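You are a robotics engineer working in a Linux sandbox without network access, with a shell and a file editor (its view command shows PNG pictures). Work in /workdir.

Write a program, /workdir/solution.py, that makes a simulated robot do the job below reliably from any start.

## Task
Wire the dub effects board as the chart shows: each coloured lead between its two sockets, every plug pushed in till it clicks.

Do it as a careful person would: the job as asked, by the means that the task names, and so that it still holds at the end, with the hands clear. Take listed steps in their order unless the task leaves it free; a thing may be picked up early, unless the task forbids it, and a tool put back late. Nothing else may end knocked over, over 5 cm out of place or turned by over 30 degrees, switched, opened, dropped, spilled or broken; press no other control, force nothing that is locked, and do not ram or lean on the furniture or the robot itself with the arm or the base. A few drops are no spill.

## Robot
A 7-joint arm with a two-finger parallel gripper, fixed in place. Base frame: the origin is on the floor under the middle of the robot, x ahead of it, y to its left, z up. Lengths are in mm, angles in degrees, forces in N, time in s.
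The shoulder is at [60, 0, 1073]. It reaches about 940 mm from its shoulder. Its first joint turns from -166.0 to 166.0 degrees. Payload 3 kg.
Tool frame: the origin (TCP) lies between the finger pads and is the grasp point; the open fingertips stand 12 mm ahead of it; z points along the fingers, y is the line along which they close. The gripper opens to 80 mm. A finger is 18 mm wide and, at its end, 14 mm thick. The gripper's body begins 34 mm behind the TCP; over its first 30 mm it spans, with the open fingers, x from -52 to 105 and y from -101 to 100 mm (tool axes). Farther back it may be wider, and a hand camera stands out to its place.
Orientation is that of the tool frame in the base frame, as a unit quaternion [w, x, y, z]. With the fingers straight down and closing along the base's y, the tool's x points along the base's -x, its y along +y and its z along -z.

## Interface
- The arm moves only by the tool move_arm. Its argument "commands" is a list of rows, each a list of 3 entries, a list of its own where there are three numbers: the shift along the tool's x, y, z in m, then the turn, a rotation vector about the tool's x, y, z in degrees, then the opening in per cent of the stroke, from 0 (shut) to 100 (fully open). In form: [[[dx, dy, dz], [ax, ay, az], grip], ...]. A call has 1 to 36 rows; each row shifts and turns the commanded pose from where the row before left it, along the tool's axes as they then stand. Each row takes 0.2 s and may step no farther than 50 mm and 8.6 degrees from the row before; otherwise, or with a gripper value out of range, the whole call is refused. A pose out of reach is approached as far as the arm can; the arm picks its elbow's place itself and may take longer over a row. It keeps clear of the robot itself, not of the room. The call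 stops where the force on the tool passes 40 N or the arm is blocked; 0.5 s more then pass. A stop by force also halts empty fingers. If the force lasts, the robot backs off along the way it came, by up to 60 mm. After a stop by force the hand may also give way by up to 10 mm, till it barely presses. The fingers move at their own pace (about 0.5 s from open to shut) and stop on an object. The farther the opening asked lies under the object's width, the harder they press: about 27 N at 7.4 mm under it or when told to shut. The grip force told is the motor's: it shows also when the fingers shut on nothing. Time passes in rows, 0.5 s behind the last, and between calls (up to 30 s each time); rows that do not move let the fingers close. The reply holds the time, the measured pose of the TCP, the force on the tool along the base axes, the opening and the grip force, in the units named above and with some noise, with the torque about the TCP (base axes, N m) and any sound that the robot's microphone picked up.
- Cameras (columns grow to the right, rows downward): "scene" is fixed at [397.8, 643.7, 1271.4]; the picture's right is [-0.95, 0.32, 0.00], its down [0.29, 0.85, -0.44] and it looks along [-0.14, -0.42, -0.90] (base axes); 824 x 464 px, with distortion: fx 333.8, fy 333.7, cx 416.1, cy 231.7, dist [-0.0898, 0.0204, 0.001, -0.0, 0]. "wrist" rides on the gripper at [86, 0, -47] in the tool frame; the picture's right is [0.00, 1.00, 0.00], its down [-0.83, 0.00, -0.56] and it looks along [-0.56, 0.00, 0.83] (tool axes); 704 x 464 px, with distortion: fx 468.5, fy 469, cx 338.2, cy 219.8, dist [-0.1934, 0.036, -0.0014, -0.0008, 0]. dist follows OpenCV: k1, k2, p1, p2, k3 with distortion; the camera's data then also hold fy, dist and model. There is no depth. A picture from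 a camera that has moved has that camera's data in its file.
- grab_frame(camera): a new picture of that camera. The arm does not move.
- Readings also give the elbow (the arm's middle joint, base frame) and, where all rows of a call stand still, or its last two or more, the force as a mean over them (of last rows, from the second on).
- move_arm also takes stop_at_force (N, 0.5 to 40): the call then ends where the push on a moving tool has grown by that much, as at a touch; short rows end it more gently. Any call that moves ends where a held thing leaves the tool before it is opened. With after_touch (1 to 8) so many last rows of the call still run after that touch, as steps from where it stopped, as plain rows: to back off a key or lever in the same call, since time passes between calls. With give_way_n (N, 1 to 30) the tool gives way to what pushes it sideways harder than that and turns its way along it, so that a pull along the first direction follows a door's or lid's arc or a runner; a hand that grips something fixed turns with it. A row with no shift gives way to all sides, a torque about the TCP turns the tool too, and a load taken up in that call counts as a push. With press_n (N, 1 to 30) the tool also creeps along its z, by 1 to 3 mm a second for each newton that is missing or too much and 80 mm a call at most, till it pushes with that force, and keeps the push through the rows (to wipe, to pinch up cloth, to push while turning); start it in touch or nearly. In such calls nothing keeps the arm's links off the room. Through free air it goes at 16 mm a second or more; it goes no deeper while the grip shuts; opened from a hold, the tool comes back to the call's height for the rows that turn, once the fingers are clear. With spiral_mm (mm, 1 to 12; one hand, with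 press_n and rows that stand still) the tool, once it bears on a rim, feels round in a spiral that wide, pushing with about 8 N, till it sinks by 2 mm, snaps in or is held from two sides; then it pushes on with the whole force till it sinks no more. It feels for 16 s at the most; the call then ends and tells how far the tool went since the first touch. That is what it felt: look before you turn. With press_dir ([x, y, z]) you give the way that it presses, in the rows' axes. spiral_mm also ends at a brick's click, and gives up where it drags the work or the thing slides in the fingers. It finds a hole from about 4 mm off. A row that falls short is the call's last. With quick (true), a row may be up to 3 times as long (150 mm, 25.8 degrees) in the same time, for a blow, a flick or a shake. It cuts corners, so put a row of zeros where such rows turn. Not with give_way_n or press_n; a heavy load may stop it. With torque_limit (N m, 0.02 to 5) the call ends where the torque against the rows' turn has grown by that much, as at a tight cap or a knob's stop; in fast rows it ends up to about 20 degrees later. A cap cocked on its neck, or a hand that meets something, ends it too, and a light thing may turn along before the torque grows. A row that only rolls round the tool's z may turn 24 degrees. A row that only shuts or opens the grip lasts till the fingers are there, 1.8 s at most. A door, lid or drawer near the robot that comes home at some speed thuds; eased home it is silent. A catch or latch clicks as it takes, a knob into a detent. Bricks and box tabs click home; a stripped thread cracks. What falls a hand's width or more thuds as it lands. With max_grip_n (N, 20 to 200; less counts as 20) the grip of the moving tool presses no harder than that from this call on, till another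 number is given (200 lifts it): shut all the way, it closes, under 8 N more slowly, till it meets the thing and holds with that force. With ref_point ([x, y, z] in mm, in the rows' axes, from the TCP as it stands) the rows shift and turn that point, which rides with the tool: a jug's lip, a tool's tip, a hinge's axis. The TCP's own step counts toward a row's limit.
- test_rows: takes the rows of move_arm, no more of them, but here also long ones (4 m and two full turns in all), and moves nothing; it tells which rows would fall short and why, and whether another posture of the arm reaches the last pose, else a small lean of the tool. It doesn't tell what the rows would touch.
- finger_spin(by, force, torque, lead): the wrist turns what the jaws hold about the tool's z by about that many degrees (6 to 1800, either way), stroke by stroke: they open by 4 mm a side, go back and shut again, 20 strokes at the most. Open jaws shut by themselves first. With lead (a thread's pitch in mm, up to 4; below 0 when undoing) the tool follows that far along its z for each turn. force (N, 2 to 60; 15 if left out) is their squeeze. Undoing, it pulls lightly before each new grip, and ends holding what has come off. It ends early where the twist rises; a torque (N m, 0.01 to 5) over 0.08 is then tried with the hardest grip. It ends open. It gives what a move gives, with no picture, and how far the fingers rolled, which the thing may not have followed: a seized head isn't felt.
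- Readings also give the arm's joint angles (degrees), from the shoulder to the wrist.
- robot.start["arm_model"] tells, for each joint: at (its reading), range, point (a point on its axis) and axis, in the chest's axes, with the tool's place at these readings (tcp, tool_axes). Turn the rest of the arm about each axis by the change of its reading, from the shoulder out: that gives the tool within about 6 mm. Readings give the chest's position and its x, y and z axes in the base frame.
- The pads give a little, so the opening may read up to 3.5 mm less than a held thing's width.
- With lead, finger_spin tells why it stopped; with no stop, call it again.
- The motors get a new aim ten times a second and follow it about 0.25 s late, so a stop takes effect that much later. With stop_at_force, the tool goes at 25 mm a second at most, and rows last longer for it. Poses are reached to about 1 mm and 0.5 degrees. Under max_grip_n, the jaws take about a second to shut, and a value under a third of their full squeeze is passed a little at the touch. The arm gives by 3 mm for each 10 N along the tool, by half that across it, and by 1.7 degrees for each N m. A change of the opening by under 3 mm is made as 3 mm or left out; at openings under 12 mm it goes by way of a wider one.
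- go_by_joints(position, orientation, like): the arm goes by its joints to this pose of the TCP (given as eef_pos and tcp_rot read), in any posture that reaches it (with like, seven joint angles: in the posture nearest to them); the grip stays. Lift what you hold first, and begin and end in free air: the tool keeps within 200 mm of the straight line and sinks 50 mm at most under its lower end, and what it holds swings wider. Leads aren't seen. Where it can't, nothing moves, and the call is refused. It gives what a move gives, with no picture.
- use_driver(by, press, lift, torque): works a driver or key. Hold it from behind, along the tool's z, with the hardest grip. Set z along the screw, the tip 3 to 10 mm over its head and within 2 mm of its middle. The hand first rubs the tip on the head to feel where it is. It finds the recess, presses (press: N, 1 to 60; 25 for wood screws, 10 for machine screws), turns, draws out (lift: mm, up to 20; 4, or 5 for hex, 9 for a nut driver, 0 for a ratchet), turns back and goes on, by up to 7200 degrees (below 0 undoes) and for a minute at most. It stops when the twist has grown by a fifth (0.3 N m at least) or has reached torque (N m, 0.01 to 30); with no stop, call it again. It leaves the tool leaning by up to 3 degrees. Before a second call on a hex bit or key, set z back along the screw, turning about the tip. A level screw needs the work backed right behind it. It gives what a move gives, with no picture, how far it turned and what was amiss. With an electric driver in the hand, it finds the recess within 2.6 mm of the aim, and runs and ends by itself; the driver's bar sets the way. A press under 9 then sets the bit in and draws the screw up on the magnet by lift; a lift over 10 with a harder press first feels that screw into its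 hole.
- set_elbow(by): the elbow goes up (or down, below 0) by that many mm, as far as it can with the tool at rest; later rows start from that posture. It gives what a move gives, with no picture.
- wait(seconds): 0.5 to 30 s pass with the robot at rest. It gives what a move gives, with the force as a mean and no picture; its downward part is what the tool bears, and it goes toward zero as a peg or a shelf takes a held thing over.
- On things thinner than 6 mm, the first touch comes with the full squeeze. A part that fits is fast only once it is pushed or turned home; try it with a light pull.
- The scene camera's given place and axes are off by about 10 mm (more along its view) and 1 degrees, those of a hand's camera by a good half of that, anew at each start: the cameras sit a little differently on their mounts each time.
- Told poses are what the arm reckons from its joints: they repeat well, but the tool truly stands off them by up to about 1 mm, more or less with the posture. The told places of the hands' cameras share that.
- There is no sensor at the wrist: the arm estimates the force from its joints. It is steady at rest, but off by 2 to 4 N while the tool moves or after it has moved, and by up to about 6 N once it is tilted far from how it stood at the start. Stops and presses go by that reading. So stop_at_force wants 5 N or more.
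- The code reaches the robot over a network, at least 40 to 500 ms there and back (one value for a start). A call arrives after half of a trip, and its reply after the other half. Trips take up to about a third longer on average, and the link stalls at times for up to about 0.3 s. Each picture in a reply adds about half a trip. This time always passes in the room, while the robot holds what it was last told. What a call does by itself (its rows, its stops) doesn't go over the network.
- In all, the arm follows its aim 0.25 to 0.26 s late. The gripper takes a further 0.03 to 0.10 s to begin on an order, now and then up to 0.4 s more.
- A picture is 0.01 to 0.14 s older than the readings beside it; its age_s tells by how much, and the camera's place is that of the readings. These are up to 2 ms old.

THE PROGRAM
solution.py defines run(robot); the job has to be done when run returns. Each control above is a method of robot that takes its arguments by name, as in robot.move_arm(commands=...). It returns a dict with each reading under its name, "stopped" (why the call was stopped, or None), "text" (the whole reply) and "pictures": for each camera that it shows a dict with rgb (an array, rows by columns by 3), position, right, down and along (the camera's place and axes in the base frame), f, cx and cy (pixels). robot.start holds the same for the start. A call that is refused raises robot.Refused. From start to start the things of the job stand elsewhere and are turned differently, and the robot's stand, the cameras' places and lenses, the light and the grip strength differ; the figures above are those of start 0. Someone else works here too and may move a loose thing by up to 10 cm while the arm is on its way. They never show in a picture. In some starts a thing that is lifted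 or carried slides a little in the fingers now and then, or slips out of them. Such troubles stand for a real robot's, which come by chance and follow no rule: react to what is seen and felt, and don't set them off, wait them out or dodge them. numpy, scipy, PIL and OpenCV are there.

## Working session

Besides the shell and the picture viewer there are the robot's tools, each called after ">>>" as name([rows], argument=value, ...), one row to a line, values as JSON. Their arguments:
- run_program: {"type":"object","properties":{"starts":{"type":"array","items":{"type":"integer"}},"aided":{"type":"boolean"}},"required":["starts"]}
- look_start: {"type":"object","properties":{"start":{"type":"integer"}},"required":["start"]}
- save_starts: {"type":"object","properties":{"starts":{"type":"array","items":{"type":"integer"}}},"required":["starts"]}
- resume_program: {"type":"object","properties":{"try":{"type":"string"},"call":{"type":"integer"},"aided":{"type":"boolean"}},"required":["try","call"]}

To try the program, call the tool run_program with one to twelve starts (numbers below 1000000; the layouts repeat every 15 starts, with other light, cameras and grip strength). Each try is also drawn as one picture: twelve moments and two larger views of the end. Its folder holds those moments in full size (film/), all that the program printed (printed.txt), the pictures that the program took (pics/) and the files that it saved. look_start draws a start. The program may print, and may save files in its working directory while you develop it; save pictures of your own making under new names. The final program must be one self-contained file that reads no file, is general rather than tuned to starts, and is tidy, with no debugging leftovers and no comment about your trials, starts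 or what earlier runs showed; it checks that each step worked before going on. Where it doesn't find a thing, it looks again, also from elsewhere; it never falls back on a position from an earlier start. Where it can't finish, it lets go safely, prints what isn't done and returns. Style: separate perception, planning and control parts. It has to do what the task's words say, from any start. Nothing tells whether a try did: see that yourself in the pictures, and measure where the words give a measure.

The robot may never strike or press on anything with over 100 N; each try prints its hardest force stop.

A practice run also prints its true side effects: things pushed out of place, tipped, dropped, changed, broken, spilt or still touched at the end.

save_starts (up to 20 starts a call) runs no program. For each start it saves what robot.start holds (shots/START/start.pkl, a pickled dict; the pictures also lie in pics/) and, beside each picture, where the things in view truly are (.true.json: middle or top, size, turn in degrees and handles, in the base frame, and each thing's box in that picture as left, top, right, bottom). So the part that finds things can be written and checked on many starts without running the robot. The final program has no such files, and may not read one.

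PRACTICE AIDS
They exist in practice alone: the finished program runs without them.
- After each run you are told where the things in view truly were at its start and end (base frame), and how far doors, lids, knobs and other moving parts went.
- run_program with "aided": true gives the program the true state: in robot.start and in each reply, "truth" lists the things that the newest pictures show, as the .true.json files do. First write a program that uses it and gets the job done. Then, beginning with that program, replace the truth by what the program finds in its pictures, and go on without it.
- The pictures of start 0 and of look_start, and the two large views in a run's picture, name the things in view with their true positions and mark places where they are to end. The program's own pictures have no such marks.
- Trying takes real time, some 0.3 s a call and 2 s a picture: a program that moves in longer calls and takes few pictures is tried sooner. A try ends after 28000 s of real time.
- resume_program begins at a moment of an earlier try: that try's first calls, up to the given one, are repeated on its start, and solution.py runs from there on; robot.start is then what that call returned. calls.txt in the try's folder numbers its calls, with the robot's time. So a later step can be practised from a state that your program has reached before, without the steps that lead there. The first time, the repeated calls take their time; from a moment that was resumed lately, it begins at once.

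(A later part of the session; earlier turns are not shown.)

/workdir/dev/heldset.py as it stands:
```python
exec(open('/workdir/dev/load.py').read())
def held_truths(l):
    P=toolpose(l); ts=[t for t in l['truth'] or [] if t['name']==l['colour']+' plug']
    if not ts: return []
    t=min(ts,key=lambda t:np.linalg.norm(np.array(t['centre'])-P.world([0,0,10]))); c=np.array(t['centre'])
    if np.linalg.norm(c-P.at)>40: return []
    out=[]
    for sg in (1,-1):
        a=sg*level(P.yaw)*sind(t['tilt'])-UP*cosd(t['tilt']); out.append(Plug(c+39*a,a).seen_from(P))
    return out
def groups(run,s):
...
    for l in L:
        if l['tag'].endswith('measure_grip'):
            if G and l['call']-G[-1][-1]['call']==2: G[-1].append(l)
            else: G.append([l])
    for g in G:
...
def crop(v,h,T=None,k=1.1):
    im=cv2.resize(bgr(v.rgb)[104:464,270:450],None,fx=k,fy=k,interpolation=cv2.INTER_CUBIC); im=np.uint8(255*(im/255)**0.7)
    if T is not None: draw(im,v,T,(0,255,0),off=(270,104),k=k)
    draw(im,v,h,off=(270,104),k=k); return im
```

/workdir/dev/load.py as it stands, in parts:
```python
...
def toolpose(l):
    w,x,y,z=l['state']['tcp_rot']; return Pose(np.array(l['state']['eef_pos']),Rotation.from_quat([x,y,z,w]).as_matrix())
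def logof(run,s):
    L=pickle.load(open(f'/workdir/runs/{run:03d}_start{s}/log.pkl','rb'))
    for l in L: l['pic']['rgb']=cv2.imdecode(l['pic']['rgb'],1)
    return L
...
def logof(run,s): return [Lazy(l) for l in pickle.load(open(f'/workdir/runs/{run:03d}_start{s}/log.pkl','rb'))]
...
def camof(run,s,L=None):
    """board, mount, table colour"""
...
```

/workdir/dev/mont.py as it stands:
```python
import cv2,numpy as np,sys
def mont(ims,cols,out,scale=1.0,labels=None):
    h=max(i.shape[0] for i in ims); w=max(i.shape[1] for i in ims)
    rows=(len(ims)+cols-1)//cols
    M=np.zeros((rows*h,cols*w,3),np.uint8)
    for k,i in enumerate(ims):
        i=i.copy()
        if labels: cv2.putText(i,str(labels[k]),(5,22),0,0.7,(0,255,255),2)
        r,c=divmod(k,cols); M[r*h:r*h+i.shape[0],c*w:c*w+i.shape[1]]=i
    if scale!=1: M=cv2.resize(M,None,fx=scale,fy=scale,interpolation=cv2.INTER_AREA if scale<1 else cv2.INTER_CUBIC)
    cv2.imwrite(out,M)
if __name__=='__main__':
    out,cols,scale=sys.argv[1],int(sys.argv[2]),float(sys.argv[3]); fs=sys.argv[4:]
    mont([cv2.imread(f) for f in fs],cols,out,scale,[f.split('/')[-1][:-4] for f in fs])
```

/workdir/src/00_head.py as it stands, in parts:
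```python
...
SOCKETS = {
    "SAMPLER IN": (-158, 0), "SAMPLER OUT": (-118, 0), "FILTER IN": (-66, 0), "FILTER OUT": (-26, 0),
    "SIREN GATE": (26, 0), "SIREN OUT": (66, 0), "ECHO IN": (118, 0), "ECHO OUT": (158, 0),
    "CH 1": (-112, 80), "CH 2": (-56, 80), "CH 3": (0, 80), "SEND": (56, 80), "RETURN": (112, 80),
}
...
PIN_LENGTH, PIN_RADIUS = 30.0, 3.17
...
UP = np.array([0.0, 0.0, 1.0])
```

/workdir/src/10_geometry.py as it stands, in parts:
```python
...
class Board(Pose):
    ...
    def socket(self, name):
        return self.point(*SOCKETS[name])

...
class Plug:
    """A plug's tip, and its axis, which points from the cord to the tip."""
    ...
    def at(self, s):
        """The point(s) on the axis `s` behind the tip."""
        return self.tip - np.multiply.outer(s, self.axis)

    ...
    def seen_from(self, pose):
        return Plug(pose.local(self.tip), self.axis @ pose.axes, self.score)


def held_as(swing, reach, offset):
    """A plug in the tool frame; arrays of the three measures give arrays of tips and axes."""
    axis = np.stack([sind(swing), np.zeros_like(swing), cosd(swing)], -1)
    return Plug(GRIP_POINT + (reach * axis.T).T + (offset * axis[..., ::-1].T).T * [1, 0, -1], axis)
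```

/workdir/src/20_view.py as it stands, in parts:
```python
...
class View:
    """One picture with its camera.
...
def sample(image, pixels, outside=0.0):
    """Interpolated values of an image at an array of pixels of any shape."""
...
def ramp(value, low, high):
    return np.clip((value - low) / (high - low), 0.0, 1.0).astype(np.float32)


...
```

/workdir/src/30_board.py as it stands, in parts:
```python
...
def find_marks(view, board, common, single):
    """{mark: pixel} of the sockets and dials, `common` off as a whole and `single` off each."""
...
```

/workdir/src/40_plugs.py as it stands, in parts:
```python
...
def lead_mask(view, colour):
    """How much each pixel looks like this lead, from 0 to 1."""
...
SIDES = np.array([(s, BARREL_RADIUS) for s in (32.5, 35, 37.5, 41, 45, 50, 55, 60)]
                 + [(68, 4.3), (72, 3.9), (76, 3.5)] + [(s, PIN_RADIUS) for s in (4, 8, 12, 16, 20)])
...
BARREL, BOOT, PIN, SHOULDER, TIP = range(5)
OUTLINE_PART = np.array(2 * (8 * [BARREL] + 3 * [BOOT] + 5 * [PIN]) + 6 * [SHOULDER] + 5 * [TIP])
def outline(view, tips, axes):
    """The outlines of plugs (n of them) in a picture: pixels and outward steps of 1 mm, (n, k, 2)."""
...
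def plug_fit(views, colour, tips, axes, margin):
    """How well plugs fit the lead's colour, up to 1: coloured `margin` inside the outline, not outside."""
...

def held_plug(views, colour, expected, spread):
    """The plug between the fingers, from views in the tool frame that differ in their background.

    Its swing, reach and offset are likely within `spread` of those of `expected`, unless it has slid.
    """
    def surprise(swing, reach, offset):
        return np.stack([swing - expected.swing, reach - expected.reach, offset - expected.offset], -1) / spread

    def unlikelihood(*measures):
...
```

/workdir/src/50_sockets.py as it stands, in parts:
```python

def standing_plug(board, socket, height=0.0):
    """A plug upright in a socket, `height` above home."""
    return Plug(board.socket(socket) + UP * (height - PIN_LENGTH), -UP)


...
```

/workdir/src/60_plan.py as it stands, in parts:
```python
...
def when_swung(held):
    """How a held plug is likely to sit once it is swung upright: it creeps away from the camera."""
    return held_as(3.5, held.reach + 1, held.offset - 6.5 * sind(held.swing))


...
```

View /workdir/tmp/a.png

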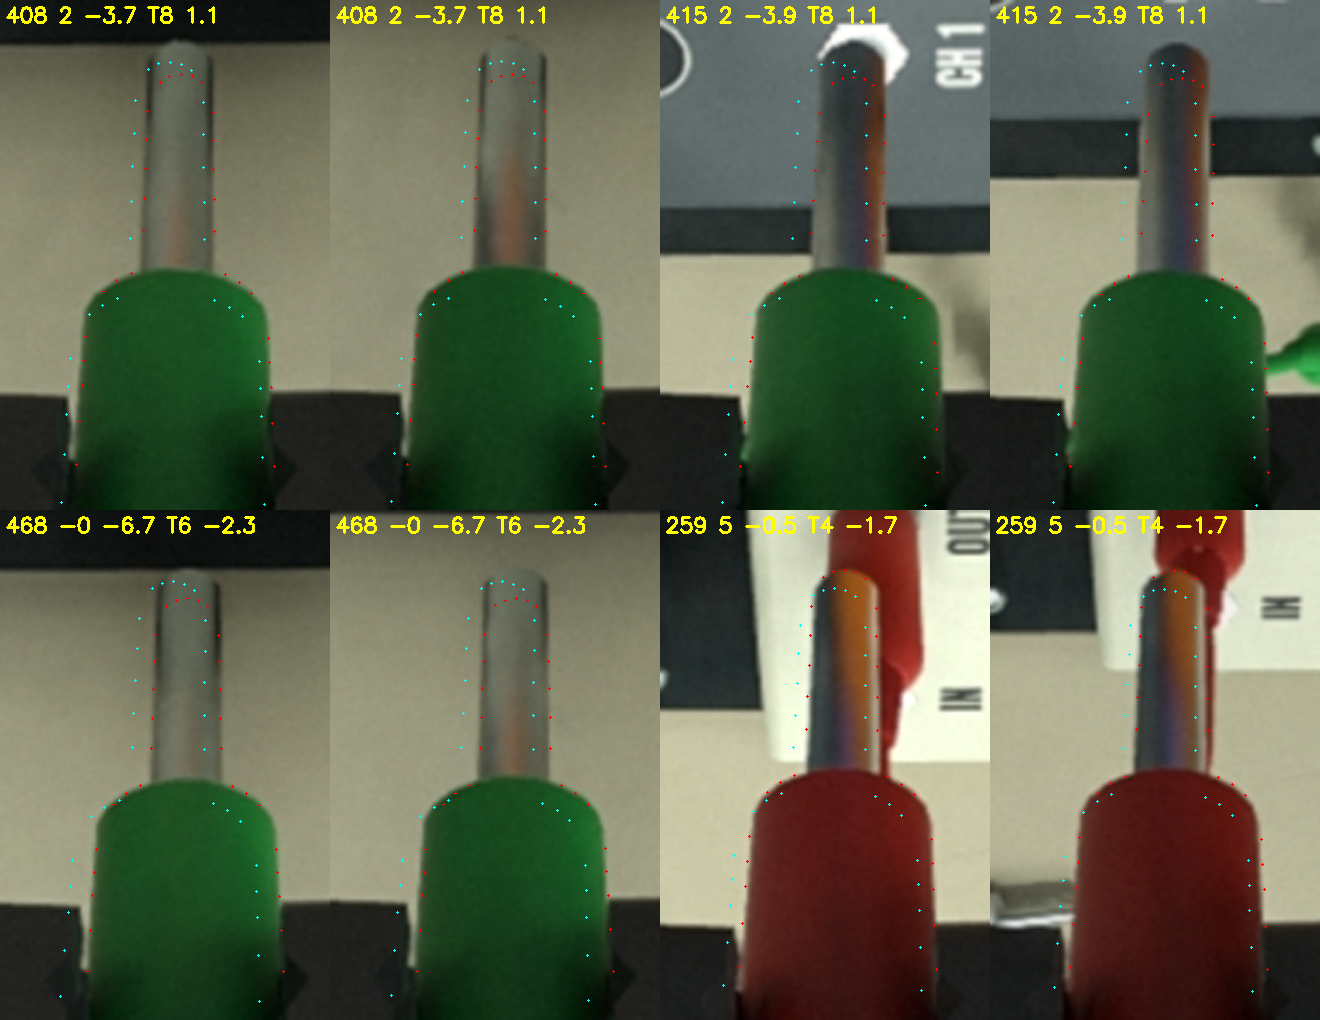

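```bash
cd /workdir && cat tmp/t16.py; cat > tmp/t32.py <<'E'
exec(open('/workdir/dev/load.py').read())
run,s=14,1
L=logof(run,s); b,m,tc=camof(run,s,L)
_fe=fit_edges
def fit_edges(views,colour,plug,*a):
    p,ag=_fe(views,colour,plug,*a); print('  from',f"{plug.swing:.0f} {plug.reach:.1f} {plug.offset:.1f}",'->',f"{p.swing:.1f} {p.reach:.1f} {p.offset:.1f} y{p.tip[1]:.1f} ag{ag:.2f}"); return p,ag
for c in (408,415,468):
    i=[k for k,l in enumerate(L) if l['call']==c][0]
    vs=[View(l['pic'],m,tc).seen_from(toolpose(l)) for l in (L[i-1],L[i])]
    h=held_plug(vs,L[i]['colour'],held_as(3.5,53.,-6.),np.array((2.5,3,1.8))); print(c,h.swing,h.score)
E
python3 tmp/t32.py
```

```text
exec(open('/workdir/dev/heldset.py').read())
from multiprocessing import Pool
import itertools
exec(sys.argv[2] if len(sys.argv)>2 else '')
def work(rs):
    out=[]; prev=None; rng=np.random.default_rng(0)
    for g,V,c,Ts in itertools.islice(groups(*rs),75):
        T=min(Ts,key=lambda T:abs(T.offset+3)+abs(T.reach-53)); kind=g[0]['tag'].split('/')[-2]
        if kind=='pick_up': ex,sp=held_as(T.swing+rng.normal(0,3),T.reach+rng.normal(0,1),T.offset+rng.normal(0,1)),(5,1.5,1.5)
        elif kind=='stand_upright': ex,sp=held_as(3.5,prev.reach+1,prev.offset-6.5*sind(prev.swing)),(2.5,3,1.8)
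        elif prev is not None and prev.swing<20 and pc==c and g[0]['call']-pcall<14: ex,sp=prev,(2.5,1.5,1.2)
        else: ex,sp=UPRIGHT,(6,4,4)
        h=held_plug(V[:2],c,ex,sp); e=h.tip-T.tip; prev=h; pc=c; pcall=g[0]['call']
        bad=np.linalg.norm(e)>2.8 or abs(h.swing-T.swing)>4
        out.append((np.r_[rs[1],['pick_up','stand_upright','insert'].index(kind),c=='white',e,h.swing-T.swing,h.score,bad],np.hstack([crop(v,h,T) for v in V[:2]]) if bad else None,f"{rs[1]}:{g[0]['call']} {h.swing:.0f}/{T.swing:.0f} e{e[0]:.1f} {h.score:.2f}"))
    return out
runs=eval(sys.argv[1])
with Pool(2) as p: R=sum(p.map(work,runs),[])
E=np.array([r[0] for r in R])
for s in np.unique(E[:,0]):
    for k in (0,1,2):
        x=E[(E[:,0]==s)&(E[:,1]==k),3:]; print(s,k,len(x),'bad',x[:,-1].sum(),np.median(x[:,:-1],0),1.48*np.median(abs(x-np.median(x,0)),0)[:-1])
B=[r for r in R if r[1] is not None and r[0][1]>0]
if B: mont([r[1] for r in B[:15]],5,'tmp/a.png',0.95,[r[2] for r in B])
  from 1 56.0 -8.0 -> 2.3 54.1 -5.5 y0.6 ag0.87
  from 1 59.0 -11.0 -> 2.0 54.2 -5.6 y0.6 ag0.88
  from 4 54.0 -7.0 -> 5.4 53.4 -6.0 y0.7 ag0.85
  from -8 58.0 -5.0 -> 4.1 53.8 -5.9 y0.6 ag0.80
408 1.9713763034606282 1.263342571719719
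  from -2 59.0 -9.0 -> 2.4 54.2 -6.2 y0.9 ag0.61
  from -2 56.0 -6.0 -> 2.5 54.0 -6.1 y0.9 ag0.60
  from -8 61.0 -7.0 -> 3.5 53.8 -6.2 y0.2 ag0.56
  from -14 63.0 -5.0 -> -12.1 55.6 -1.5 y0.1 ag0.59
415 2.3877261550630564 1.0051223384098256
  from 1 58.0 -10.0 -> 1.6 54.7 -6.9 y0.1 ag0.83
  from -2 60.0 -11.0 -> -0.1 55.2 -6.6 y0.1 ag0.87
  from 1 54.0 -7.0 -> 1.2 54.7 -6.7 y0.1 ag0.83
  from 4 52.0 -6.0 -> 5.4 53.0 -6.3 y0.3 ag0.84
468 -0.06441818984391229 1.2544642786817526
```

```bash
cd /workdir && cat dev/heldset.py && time python3 tmp/t16.py "[(14,0),(14,1),(14,2),(14,3)]"
```

```text
exec(open('/workdir/dev/load.py').read())
def held_truths(l):
    P=toolpose(l); ts=[t for t in l['truth'] or [] if t['name']==l['colour']+' plug']
    if not ts: return []
    t=min(ts,key=lambda t:np.linalg.norm(np.array(t['centre'])-P.world([0,0,10]))); c=np.array(t['centre'])
    if np.linalg.norm(c-P.at)>40: return []
    out=[]
    for sg in (1,-1):
        a=sg*level(P.yaw)*sind(t['tilt'])-UP*cosd(t['tilt']); out.append(Plug(c+39*a,a).seen_from(P))
    return out
def groups(run,s):
    L=logof(run,s); b,m,tc=camof(run,s,L); G=[]
    for l in L:
        if l['tag'].endswith('measure_grip'):
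            if G and l['call']-G[-1][-1]['call']==2: G[-1].append(l)
            else: G.append([l])
    for g in G:
        if len(g)>=2 and held_truths(g[1]): yield g,[View(l['pic'],m,tc).seen_from(toolpose(l)) for l in g],g[0]['colour'],held_truths(g[1])
def crop(v,h,T=None,k=1.1):
    im=cv2.resize(bgr(v.rgb)[104:464,270:450],None,fx=k,fy=k,interpolation=cv2.INTER_CUBIC); im=np.uint8(255*(im/255)**0.7)
    if T is not None: draw(im,v,T,(0,255,0),off=(270,104),k=k)
    draw(im,v,h,off=(270,104),k=k); return im
0.0 0 12 bad 0.0 [-0.16 -0.01  0.38 -0.66  1.17] [0.43 0.55 0.33 1.45 0.11]
0.0 1 11 bad 0.0 [-0.37  0.08 -0.26  0.25  1.21] [0.8  0.81 0.88 1.23 0.13]
0.0 2 5 bad 0.0 [0.01 0.04 0.44 1.19 1.27] [0.52 0.15 0.86 0.3  0.03]
1.0 0 11 bad 5.0 [ 0.38  0.1   2.53 -1.85  1.12] [0.95 0.42 0.8  0.54 0.14]
1.0 1 11 bad 3.0 [-0.13  0.99  1.86  0.11  1.22] [1.28 0.54 0.81 1.2  0.11]
1.0 2 8 bad 5.0 [3.61 1.27 2.04 6.49 1.22] [5.42 0.51 0.72 7.84 0.16]
2.0 0 8 bad 3.0 [-0.87  0.38 -0.6  -0.09  0.99] [0.4  0.69 1.3  1.64 0.06]
2.0 1 8 bad 0.0 [-0.36 -0.19 -0.43  0.68  1.25] [0.68 0.61 0.74 0.49 0.15]
2.0 2 5 bad 1.0 [-0.37 -0.48  0.02  1.56  1.18] [0.59 0.3  0.28 1.29 0.08]
3.0 0 8 bad 2.0 [-0.35 -0.51  1.62 -0.87  1.1 ] [0.61 0.55 0.86 1.22 0.13]
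3.0 1 8 bad 0.0 [-0.55 -0.2   1.94  0.67  1.27] [0.76 0.65 0.68 0.34 0.1 ]
3.0 2 4 bad 2.0 [-0.23 -0.38  2.26  1.44  1.18] [1.31 0.98 0.67 0.51 0.16]
real	1m0.921s
user	1m51.314s
sys	0m6.364s
```

```bash
cd /workdir && python3 - <<'E'
s=open('src/40_plugs.py').read()
a=s.index('def held_plug('); b=s.index('def standing_plug') if 'def standing_plug' in s else len(s)
new='''FRONT = np.r_[SIDES[:, 0], SIDES[:, 0], np.zeros(11)] < 40      # the outline's points that the fingers don't hide


def front_fit(views, colour, tips, axes):
    """How well the fronts of held plugs stand out in views that differ only in their background."""
    pixels, outward = (part[:, FRONT] for part in outline(views[0], tips, axes))
    parts, contrasts = OUTLINE_PART[FRONT], []
    for view in views:
        inner, outer = (sample(view.smooth, pixels + margin * outward) for margin in (-0.7, 0.7))
        contrasts.append(ramp(np.linalg.norm(inner - outer, axis=2), 0.2, 2.0) ** 0.7)
    contrast = (np.mean(contrasts, axis=0) + np.min(contrasts, axis=0)) / 2
    mask = sum(lead_mask(view, colour) for view in views) / len(views)
    coloured = sample(mask, pixels - outward) * (1 - sample(mask, pixels + outward))
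    return (sum(0.25 * contrast[:, parts == part].mean(1) for part in (BARREL, SHOULDER, PIN, TIP))
            + 0.5 * coloured[:, (parts == BARREL) | (parts == SHOULDER)].mean(1))


def held_plug(views, colour, expected, spread):
    """The plug between the fingers, from views in the tool frame.

    Its swing, reach and offset are likely within `spread` of those of `expected`, unless it has slid.
    """
    def surprise(swing, reach, offset):
        return np.stack([swing - expected.swing, reach - expected.reach, offset - expected.offset], -1) / spread

    def unlikelihood(*measures):
        return np.log1p(np.sum(surprise(*measures) ** 2, -1) / 2)

    def between_pads(guess):
        miss = surprise(guess.swing, guess.reach, guess.offset)
        return np.r_[guess.at(guess.reach)[1] / 1.0, guess.axis[1] / 0.02, 2 * miss / np.sqrt(1 + miss @ miss / 9)]

    def refined(tip, axis):
        plug, agreeing = fit_edges(views, colour, Plug(tip, axis), between_pads, FRONT * 1.0)
        fit = front_fit(views, colour, plug.tip[None], plug.axis[None])[0]
        return Plug(plug.tip, plug.axis, 0.6 * (agreeing + fit) - 0.03 * unlikelihood(plug.swing, plug.reach, plug.offset))

    swing, reach, offset = (a.ravel() for a in np.meshgrid(np.arange(-32, 116, 3.0), np.arange(38, 70, 1.0),
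                                                           np.arange(-11, 11.1, 1.0)))
    plugs, found = held_as(swing, reach, offset), []
    for count in (1, 4):        # the first fit tells how far to the side the plug seems to be
        tips = plugs.tip + [0.0, found[0].at(20)[1] if found else 0.0, 0.0]
        promise = front_fit(views, colour, tips, plugs.axis) - 0.04 * unlikelihood(swing, reach, offset)
        for _ in range(count):
            best = np.argmax(promise)
            found.append(refined(tips[best], plugs.axis[best]))
            promise[(np.linalg.norm(tips - tips[best], axis=1) < 3) & (np.abs(swing - swing[best]) < 9)] = -1
    return max(found, key=lambda plug: plug.score)
'''
open('src/40_plugs.py','w').write(s[:a]+new+s[b:])
E
cat > tmp/t33.py <<'E'
exec(open('/workdir/dev/heldset.py').read())
from multiprocessing import Pool
import itertools
exec(sys.argv[2] if len(sys.argv)>2 else '')
def work(rs):
    out=[]; prev=None; rng=np.random.default_rng(0)
    for g,V,c,Ts in itertools.islice(groups(*rs),75):
        kind=g[0]['tag'].split('/')[-2]
        T=Ts[0] if kind=='pick_up' else min(Ts,key=lambda T:abs(T.swing-5)+abs(T.offset+5))
        if kind=='pick_up': ex,sp=held_as(T.swing+rng.normal(0,3),T.reach+rng.normal(0,1),T.offset+rng.normal(0,1)),(5,1.5,1.5)
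        elif kind=='stand_upright': ex,sp=when_swung(prev),(2.5,3,1.8)
        elif prev is not None and prev.swing<20 and pc==c and g[0]['call']-pcall<14: ex,sp=prev,(2.5,1.5,1.2)
        else: ex,sp=prev,(8,4,2.5)
        h=held_plug(V[:2],c,ex,np.array(sp)); e=h.tip-T.tip; prev=h; pc=c; pcall=g[0]['call']
        out.append([np.r_[rs[1],kind!='pick_up',e,h.swing-T.swing,h.score],np.hstack([crop(v,h,T) for v in V[:2]]),f"{rs[1]}:{g[0]['call']} {h.swing:.0f}/{T.swing:.0f} e{e[0]:.1f} {h.score:.2f}"])
    E=np.array([r[0] for r in out])
    for r in out:
        d=r[0]-np.median(E[E[:,1]==r[0][1]],0); r.append(abs(d[2])>2.2 or abs(d[3])>1.8 or abs(d[4])>3 or abs(d[5])>4)
    return out
runs=eval(sys.argv[1])
with Pool(2) as p: R=sum(p.map(work,runs),[])
E=np.array([np.r_[r[0],r[3]] for r in R])
for s in np.unique(E[:,0]):
    for k in (0,1):
        x=E[(E[:,0]==s)&(E[:,1]==k),2:]; print(s,k,len(x),'bad',x[:,-1].sum(),np.median(x[:,:-1],0),x.std(0)[:-1],x[:,-2].min())
B=[r for r in R if r[3]]
print([r[2] for r in B])
if B: mont([r[1] for r in B[:15]],5,'tmp/a.png',0.95,[r[2] for r in B])
E
time python3 tmp/t33.py "[(14,0),(14,1),(14,2),(14,3)]"
```

```text
0.0 0 12 bad 1.0 [-0.23 -0.01  0.4  -0.63  1.23] [0.56 0.62 1.2  2.1  0.14] 0.9236930264952725
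0.0 1 16 bad 1.0 [-0.34  0.06  0.02  0.37  1.32] [0.94 0.48 0.92 1.27 0.12] 0.9664425613095701
1.0 0 11 bad 2.0 [ 0.09  0.1   2.46 -1.64  1.17] [0.53 0.55 1.43 2.19 0.08] 1.0791925865075847
1.0 1 19 bad 3.0 [0.49 1.   2.11 0.7  1.3 ] [1.71 0.9  0.66 2.1  0.1 ] 1.1258449120112919
2.0 0 8 bad 3.0 [-1.08  0.22 -3.08  4.01  1.13] [0.43 0.62 2.54 3.52 0.08] 1.0506697630370556
2.0 1 13 bad 0.0 [-0.69 -0.41 -0.02  0.83  1.34] [0.78 0.46 0.81 0.72 0.08] 1.218427679845499
3.0 0 8 bad 3.0 [-0.59 -0.46  1.52 -0.19  1.18] [0.49 0.49 1.5  2.78 0.08] 1.1030146066882645
3.0 1 12 bad 1.0 [-0.83 -0.19  2.24  0.74  1.3 ] [1.34 0.61 1.14 0.87 0.08] 1.2125122262309744
['0:245 5/8 e-2.5 1.03', '0:382 107/102 e-0.7 1.17', '1:46 7/6 e-0.9 1.33', '1:125 92/90 e0.5 1.12', '1:276 10/1 e7.4 1.38', '1:363 3/4 e-1.0 1.29', '1:459 93/90 e0.1 1.17', '2:32 90/90 e-1.2 1.20', '2:79 72/75 e-1.4 1.15', '2:170 83/85 e-1.1 1.32', '3:124 95/90 e-0.2 1.24', '3:179 3/3 e2.2 1.33', '3:217 94/90 e-1.1 1.17', '3:326 89/85 e-0.3 1.19']
real	1m32.569s
user	2m47.913s
sys	0m13.073s
```

View /workdir/tmp/a.png

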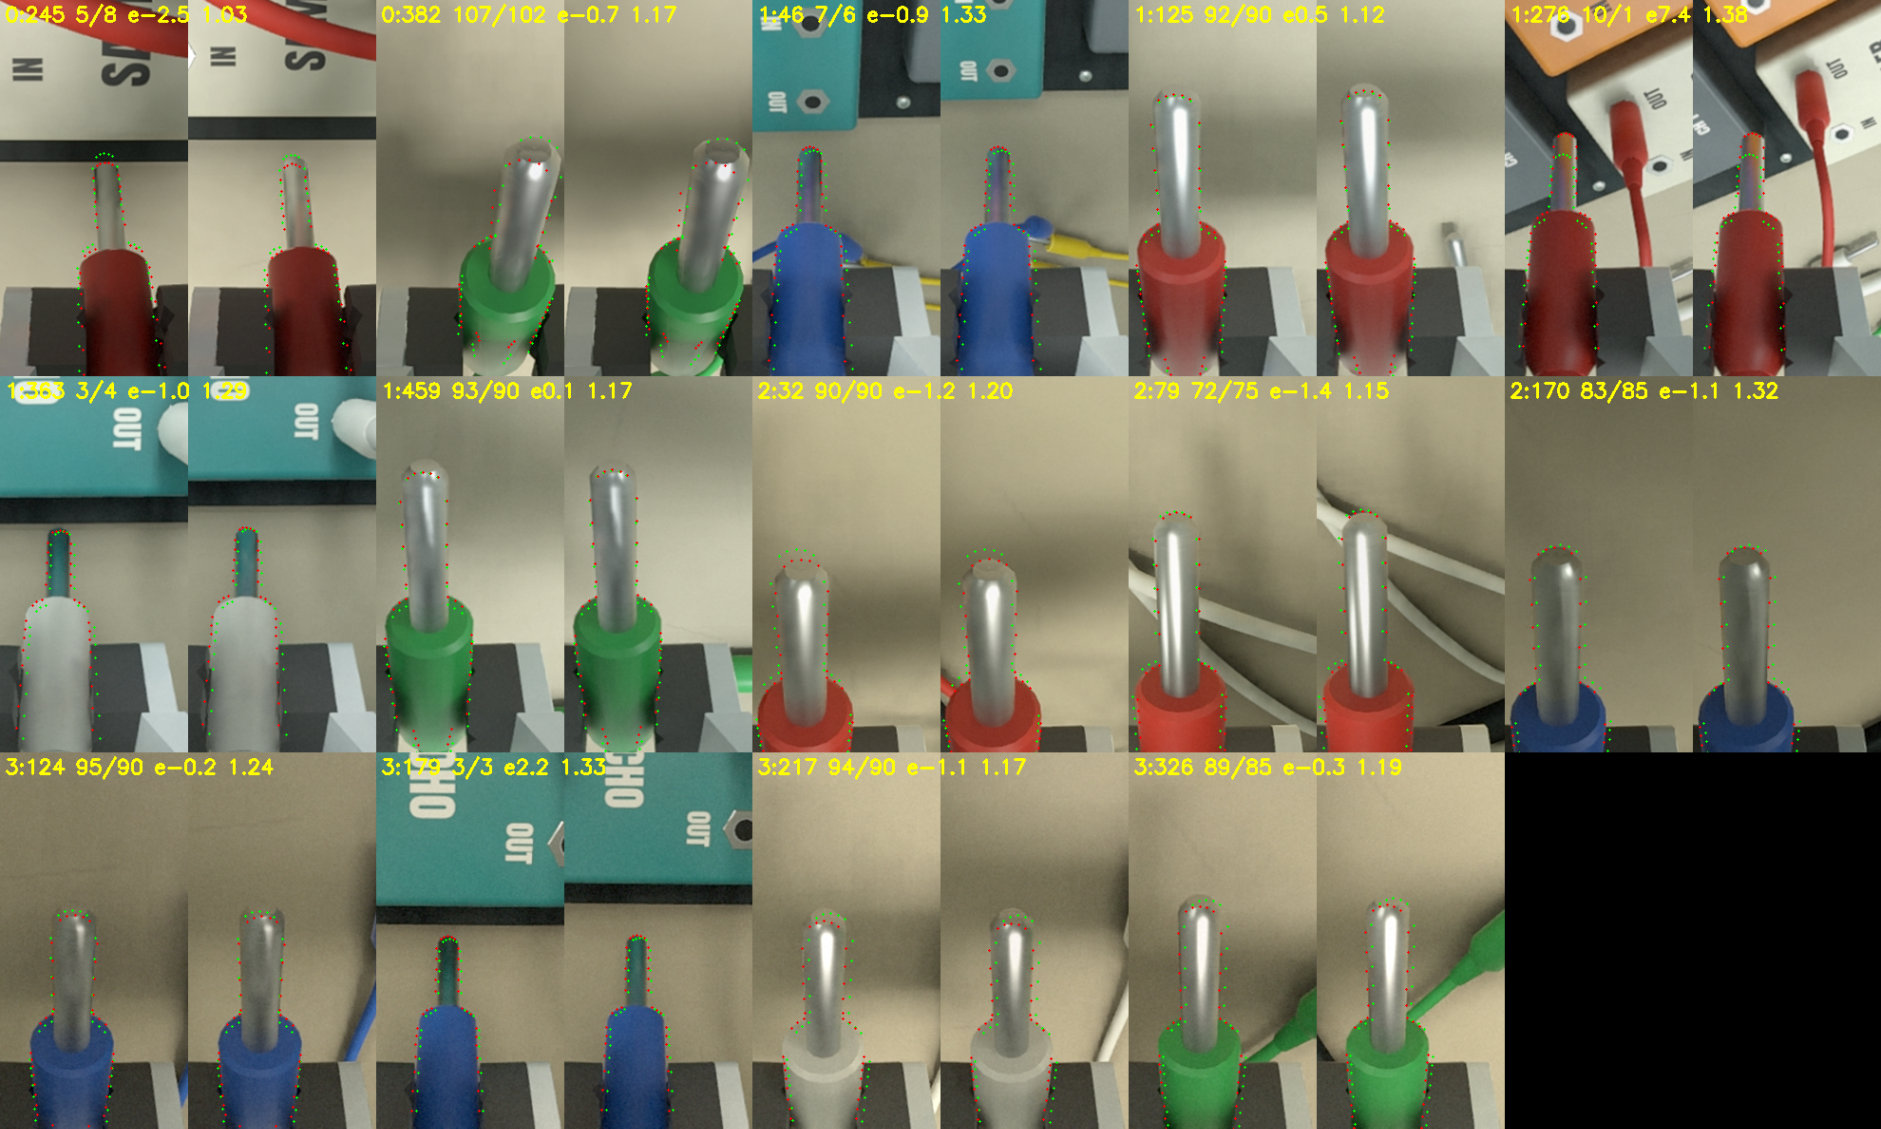

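```bash
cd /workdir && cat > src/50_sockets.py <<'E'


def standing_plug(board, socket, height=0.0):
    """A plug upright in a socket, `height` above home."""
    return Plug(board.socket(socket) + UP * (height - PIN_LENGTH), -UP)


def height_in_socket(views, board, socket, colour):
    """How far above home a plug of this colour stands in the socket; None if none is seen there.

    The barrel's foot takes on the colour of the pedal, so it is the edges that give the height.
    """
    heights = np.arange(-2.0, PIN_LENGTH - 4, 0.5)
    tips, axes = standing_plug(board, socket).tip + heights[:, None] * UP, np.tile(-UP, (len(heights), 1))
    fits = np.array([plug_fit([view], colour, tips, axes, 1.2) for view in views])
    if fits.max() < 0.4:
        return None
    feet = np.array([edge_contrast(view, *outline(view, tips, axes))[:, OUTLINE_PART == SHOULDER].mean(1) for view in views])
    return float(heights[np.argmax(np.sum(fits * feet, axis=0))])


def looks_empty(views, board, socket):
    """Whether any view shows the socket's open hole."""
    return any(list(SOCKETS).index(socket) in find_marks(view, board, 0.8, 1.6) for view in views)
E
python3 - <<'E'
s=open('src/40_plugs.py').read()
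s=s.replace('''def front_fit(views''','''def edge_contrast(view, pixels, outward):
    """How much the picture changes across an outline at each of its points, up to 1."""
    inner, outer = (sample(view.smooth, pixels + margin * outward) for margin in (-0.7, 0.7))
    return ramp(np.linalg.norm(inner - outer, axis=2), 0.2, 2.0) ** 0.7


def front_fit(views''')
s=s.replace('''    parts, contrasts = OUTLINE_PART[FRONT], []
    for view in views:
        inner, outer = (sample(view.smooth, pixels + margin * outward) for margin in (-0.7, 0.7))
        contrasts.append(ramp(np.linalg.norm(inner - outer, axis=2), 0.2, 2.0) ** 0.7)
''','''    parts, contrasts = OUTLINE_PART[FRONT], [edge_contrast(view, pixels, outward) for view in views]
''')
s=s.replace('''    return (sum(0.25 * contrast[:, parts == part].mean(1) for part in (BARREL, SHOULDER, PIN, TIP))
''','''    return (sum(weight * contrast[:, parts == part].mean(1)
                for part, weight in ((BARREL, 0.25), (SHOULDER, 0.25), (PIN, 0.3), (TIP, 0.2)))
''')
open('src/40_plugs.py','w').write(s)
E
cat > tmp/t34.py <<'E'
exec(open('/workdir/dev/load.py').read())
W={'red':('SAMPLER OUT','FILTER IN'),'yellow':('FILTER OUT','CH 1'),'green':('SIREN OUT','CH 2'),'white':('ECHO OUT','RETURN'),'blue':('SEND','ECHO IN')}
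for run,s in eval(sys.argv[1]):
    L=logof(run,s); b,m,tc=camof(run,s,L); G=[]
    for l in L:
        t=l['tag'].split('/')[-1]
        if t in('inspect','make_sure','release'):
            if G and l['call']-G[-1][-1]['call']==2 and G[-1][-1]['tag']==l['tag'] and len(G[-1])<(3 if t=='inspect' else 4): G[-1].append(l)
            else: G.append([l])
    rel=[]
    for g in G:
        V=[View(l['pic'],m,tc) for l in g]; t=g[0]['tag'].split('/')[-1]; out=[]
        for c in W:
            for so in W[c]:
                T=[x for l in g for x in l['truth'] if x['name']==c+' plug' and np.linalg.norm((x['centre']-b.socket(so))[:2])<5]
                if t=='release' and np.linalg.norm((toolpose(g[0]).at-b.socket(so))[:2])>15: continue
                h=height_in_socket(V,b,so,c)
                if T: out.append(f"{c[0]}{h}"+(f"(T{T[0]['centre'][2]-779.4:.0f})" if T[0]['centre'][2]>781 else ''))
                elif h is not None: out.append(f"FALSE{c[0]}{h}")
        if t=='release': rel+=out
        else: print(s,g[0]['call'],t,' '.join(out))
    print(s,'release',' '.join(rel))
E
python3 tmp/t34.py "[(14,0),(14,1),(14,2),(14,3)]"
```

```text
0 594 inspect r1.0 r1.0 y3.0 y0.5 g1.5 g0.5 w1.5 w0.5 b0.0 b1.0
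0 600 make_sure r2.0 r0.5 y1.5 y1.0 g1.5 g1.0 w1.0 w1.0 b1.0 b1.0
0 608 make_sure r2.0 r0.0 y0.0 y0.0 g1.5 g0.0 w1.0 w1.0 b0.5 b0.5
0 release b0.5 b1.5 r2.0 r1.5 w1.5 w1.0 g1.0 g1.5 y3.0 y1.0 wNone
1 442 inspect r1.0 r1.0 w0.5 w-0.5 b1.5 b1.0
1 646 inspect r1.5 r1.0 y2.0 y2.5 g2.0 g1.0 w1.0 w-0.5 b1.0 b1.0
1 release b-1.0 b1.0 r-1.0 r-0.5 wNone w2.0 g0.5 g1.0 y-0.5 y0.5
2 503 inspect r0.5 r0.5 y1.5 y2.5 g1.0 g0.5 b0.5 b1.0
2 599 inspect r0.5 r0.0 y1.5 y2.0 g1.0 g0.5 b0.0 b0.5
2 release r1.0 r1.0 b0.0 b0.5 g1.0 g1.5 y3.0 y1.5
3 504 inspect r0.0 r0.5 g2.0 g1.5 w2.5 w-0.5 b0.5 b1.5
3 599 inspect r0.5 r0.5 g1.5 g1.5 w0.0 w-1.0 b0.5 b1.0
3 694 inspect r0.5 r1.0 g2.0 g1.5 w2.0 w-0.5 b1.0 b1.5
3 release r0.5 r1.0 b0.5 b1.0 wNone w1.0 g2.0 g1.0
```

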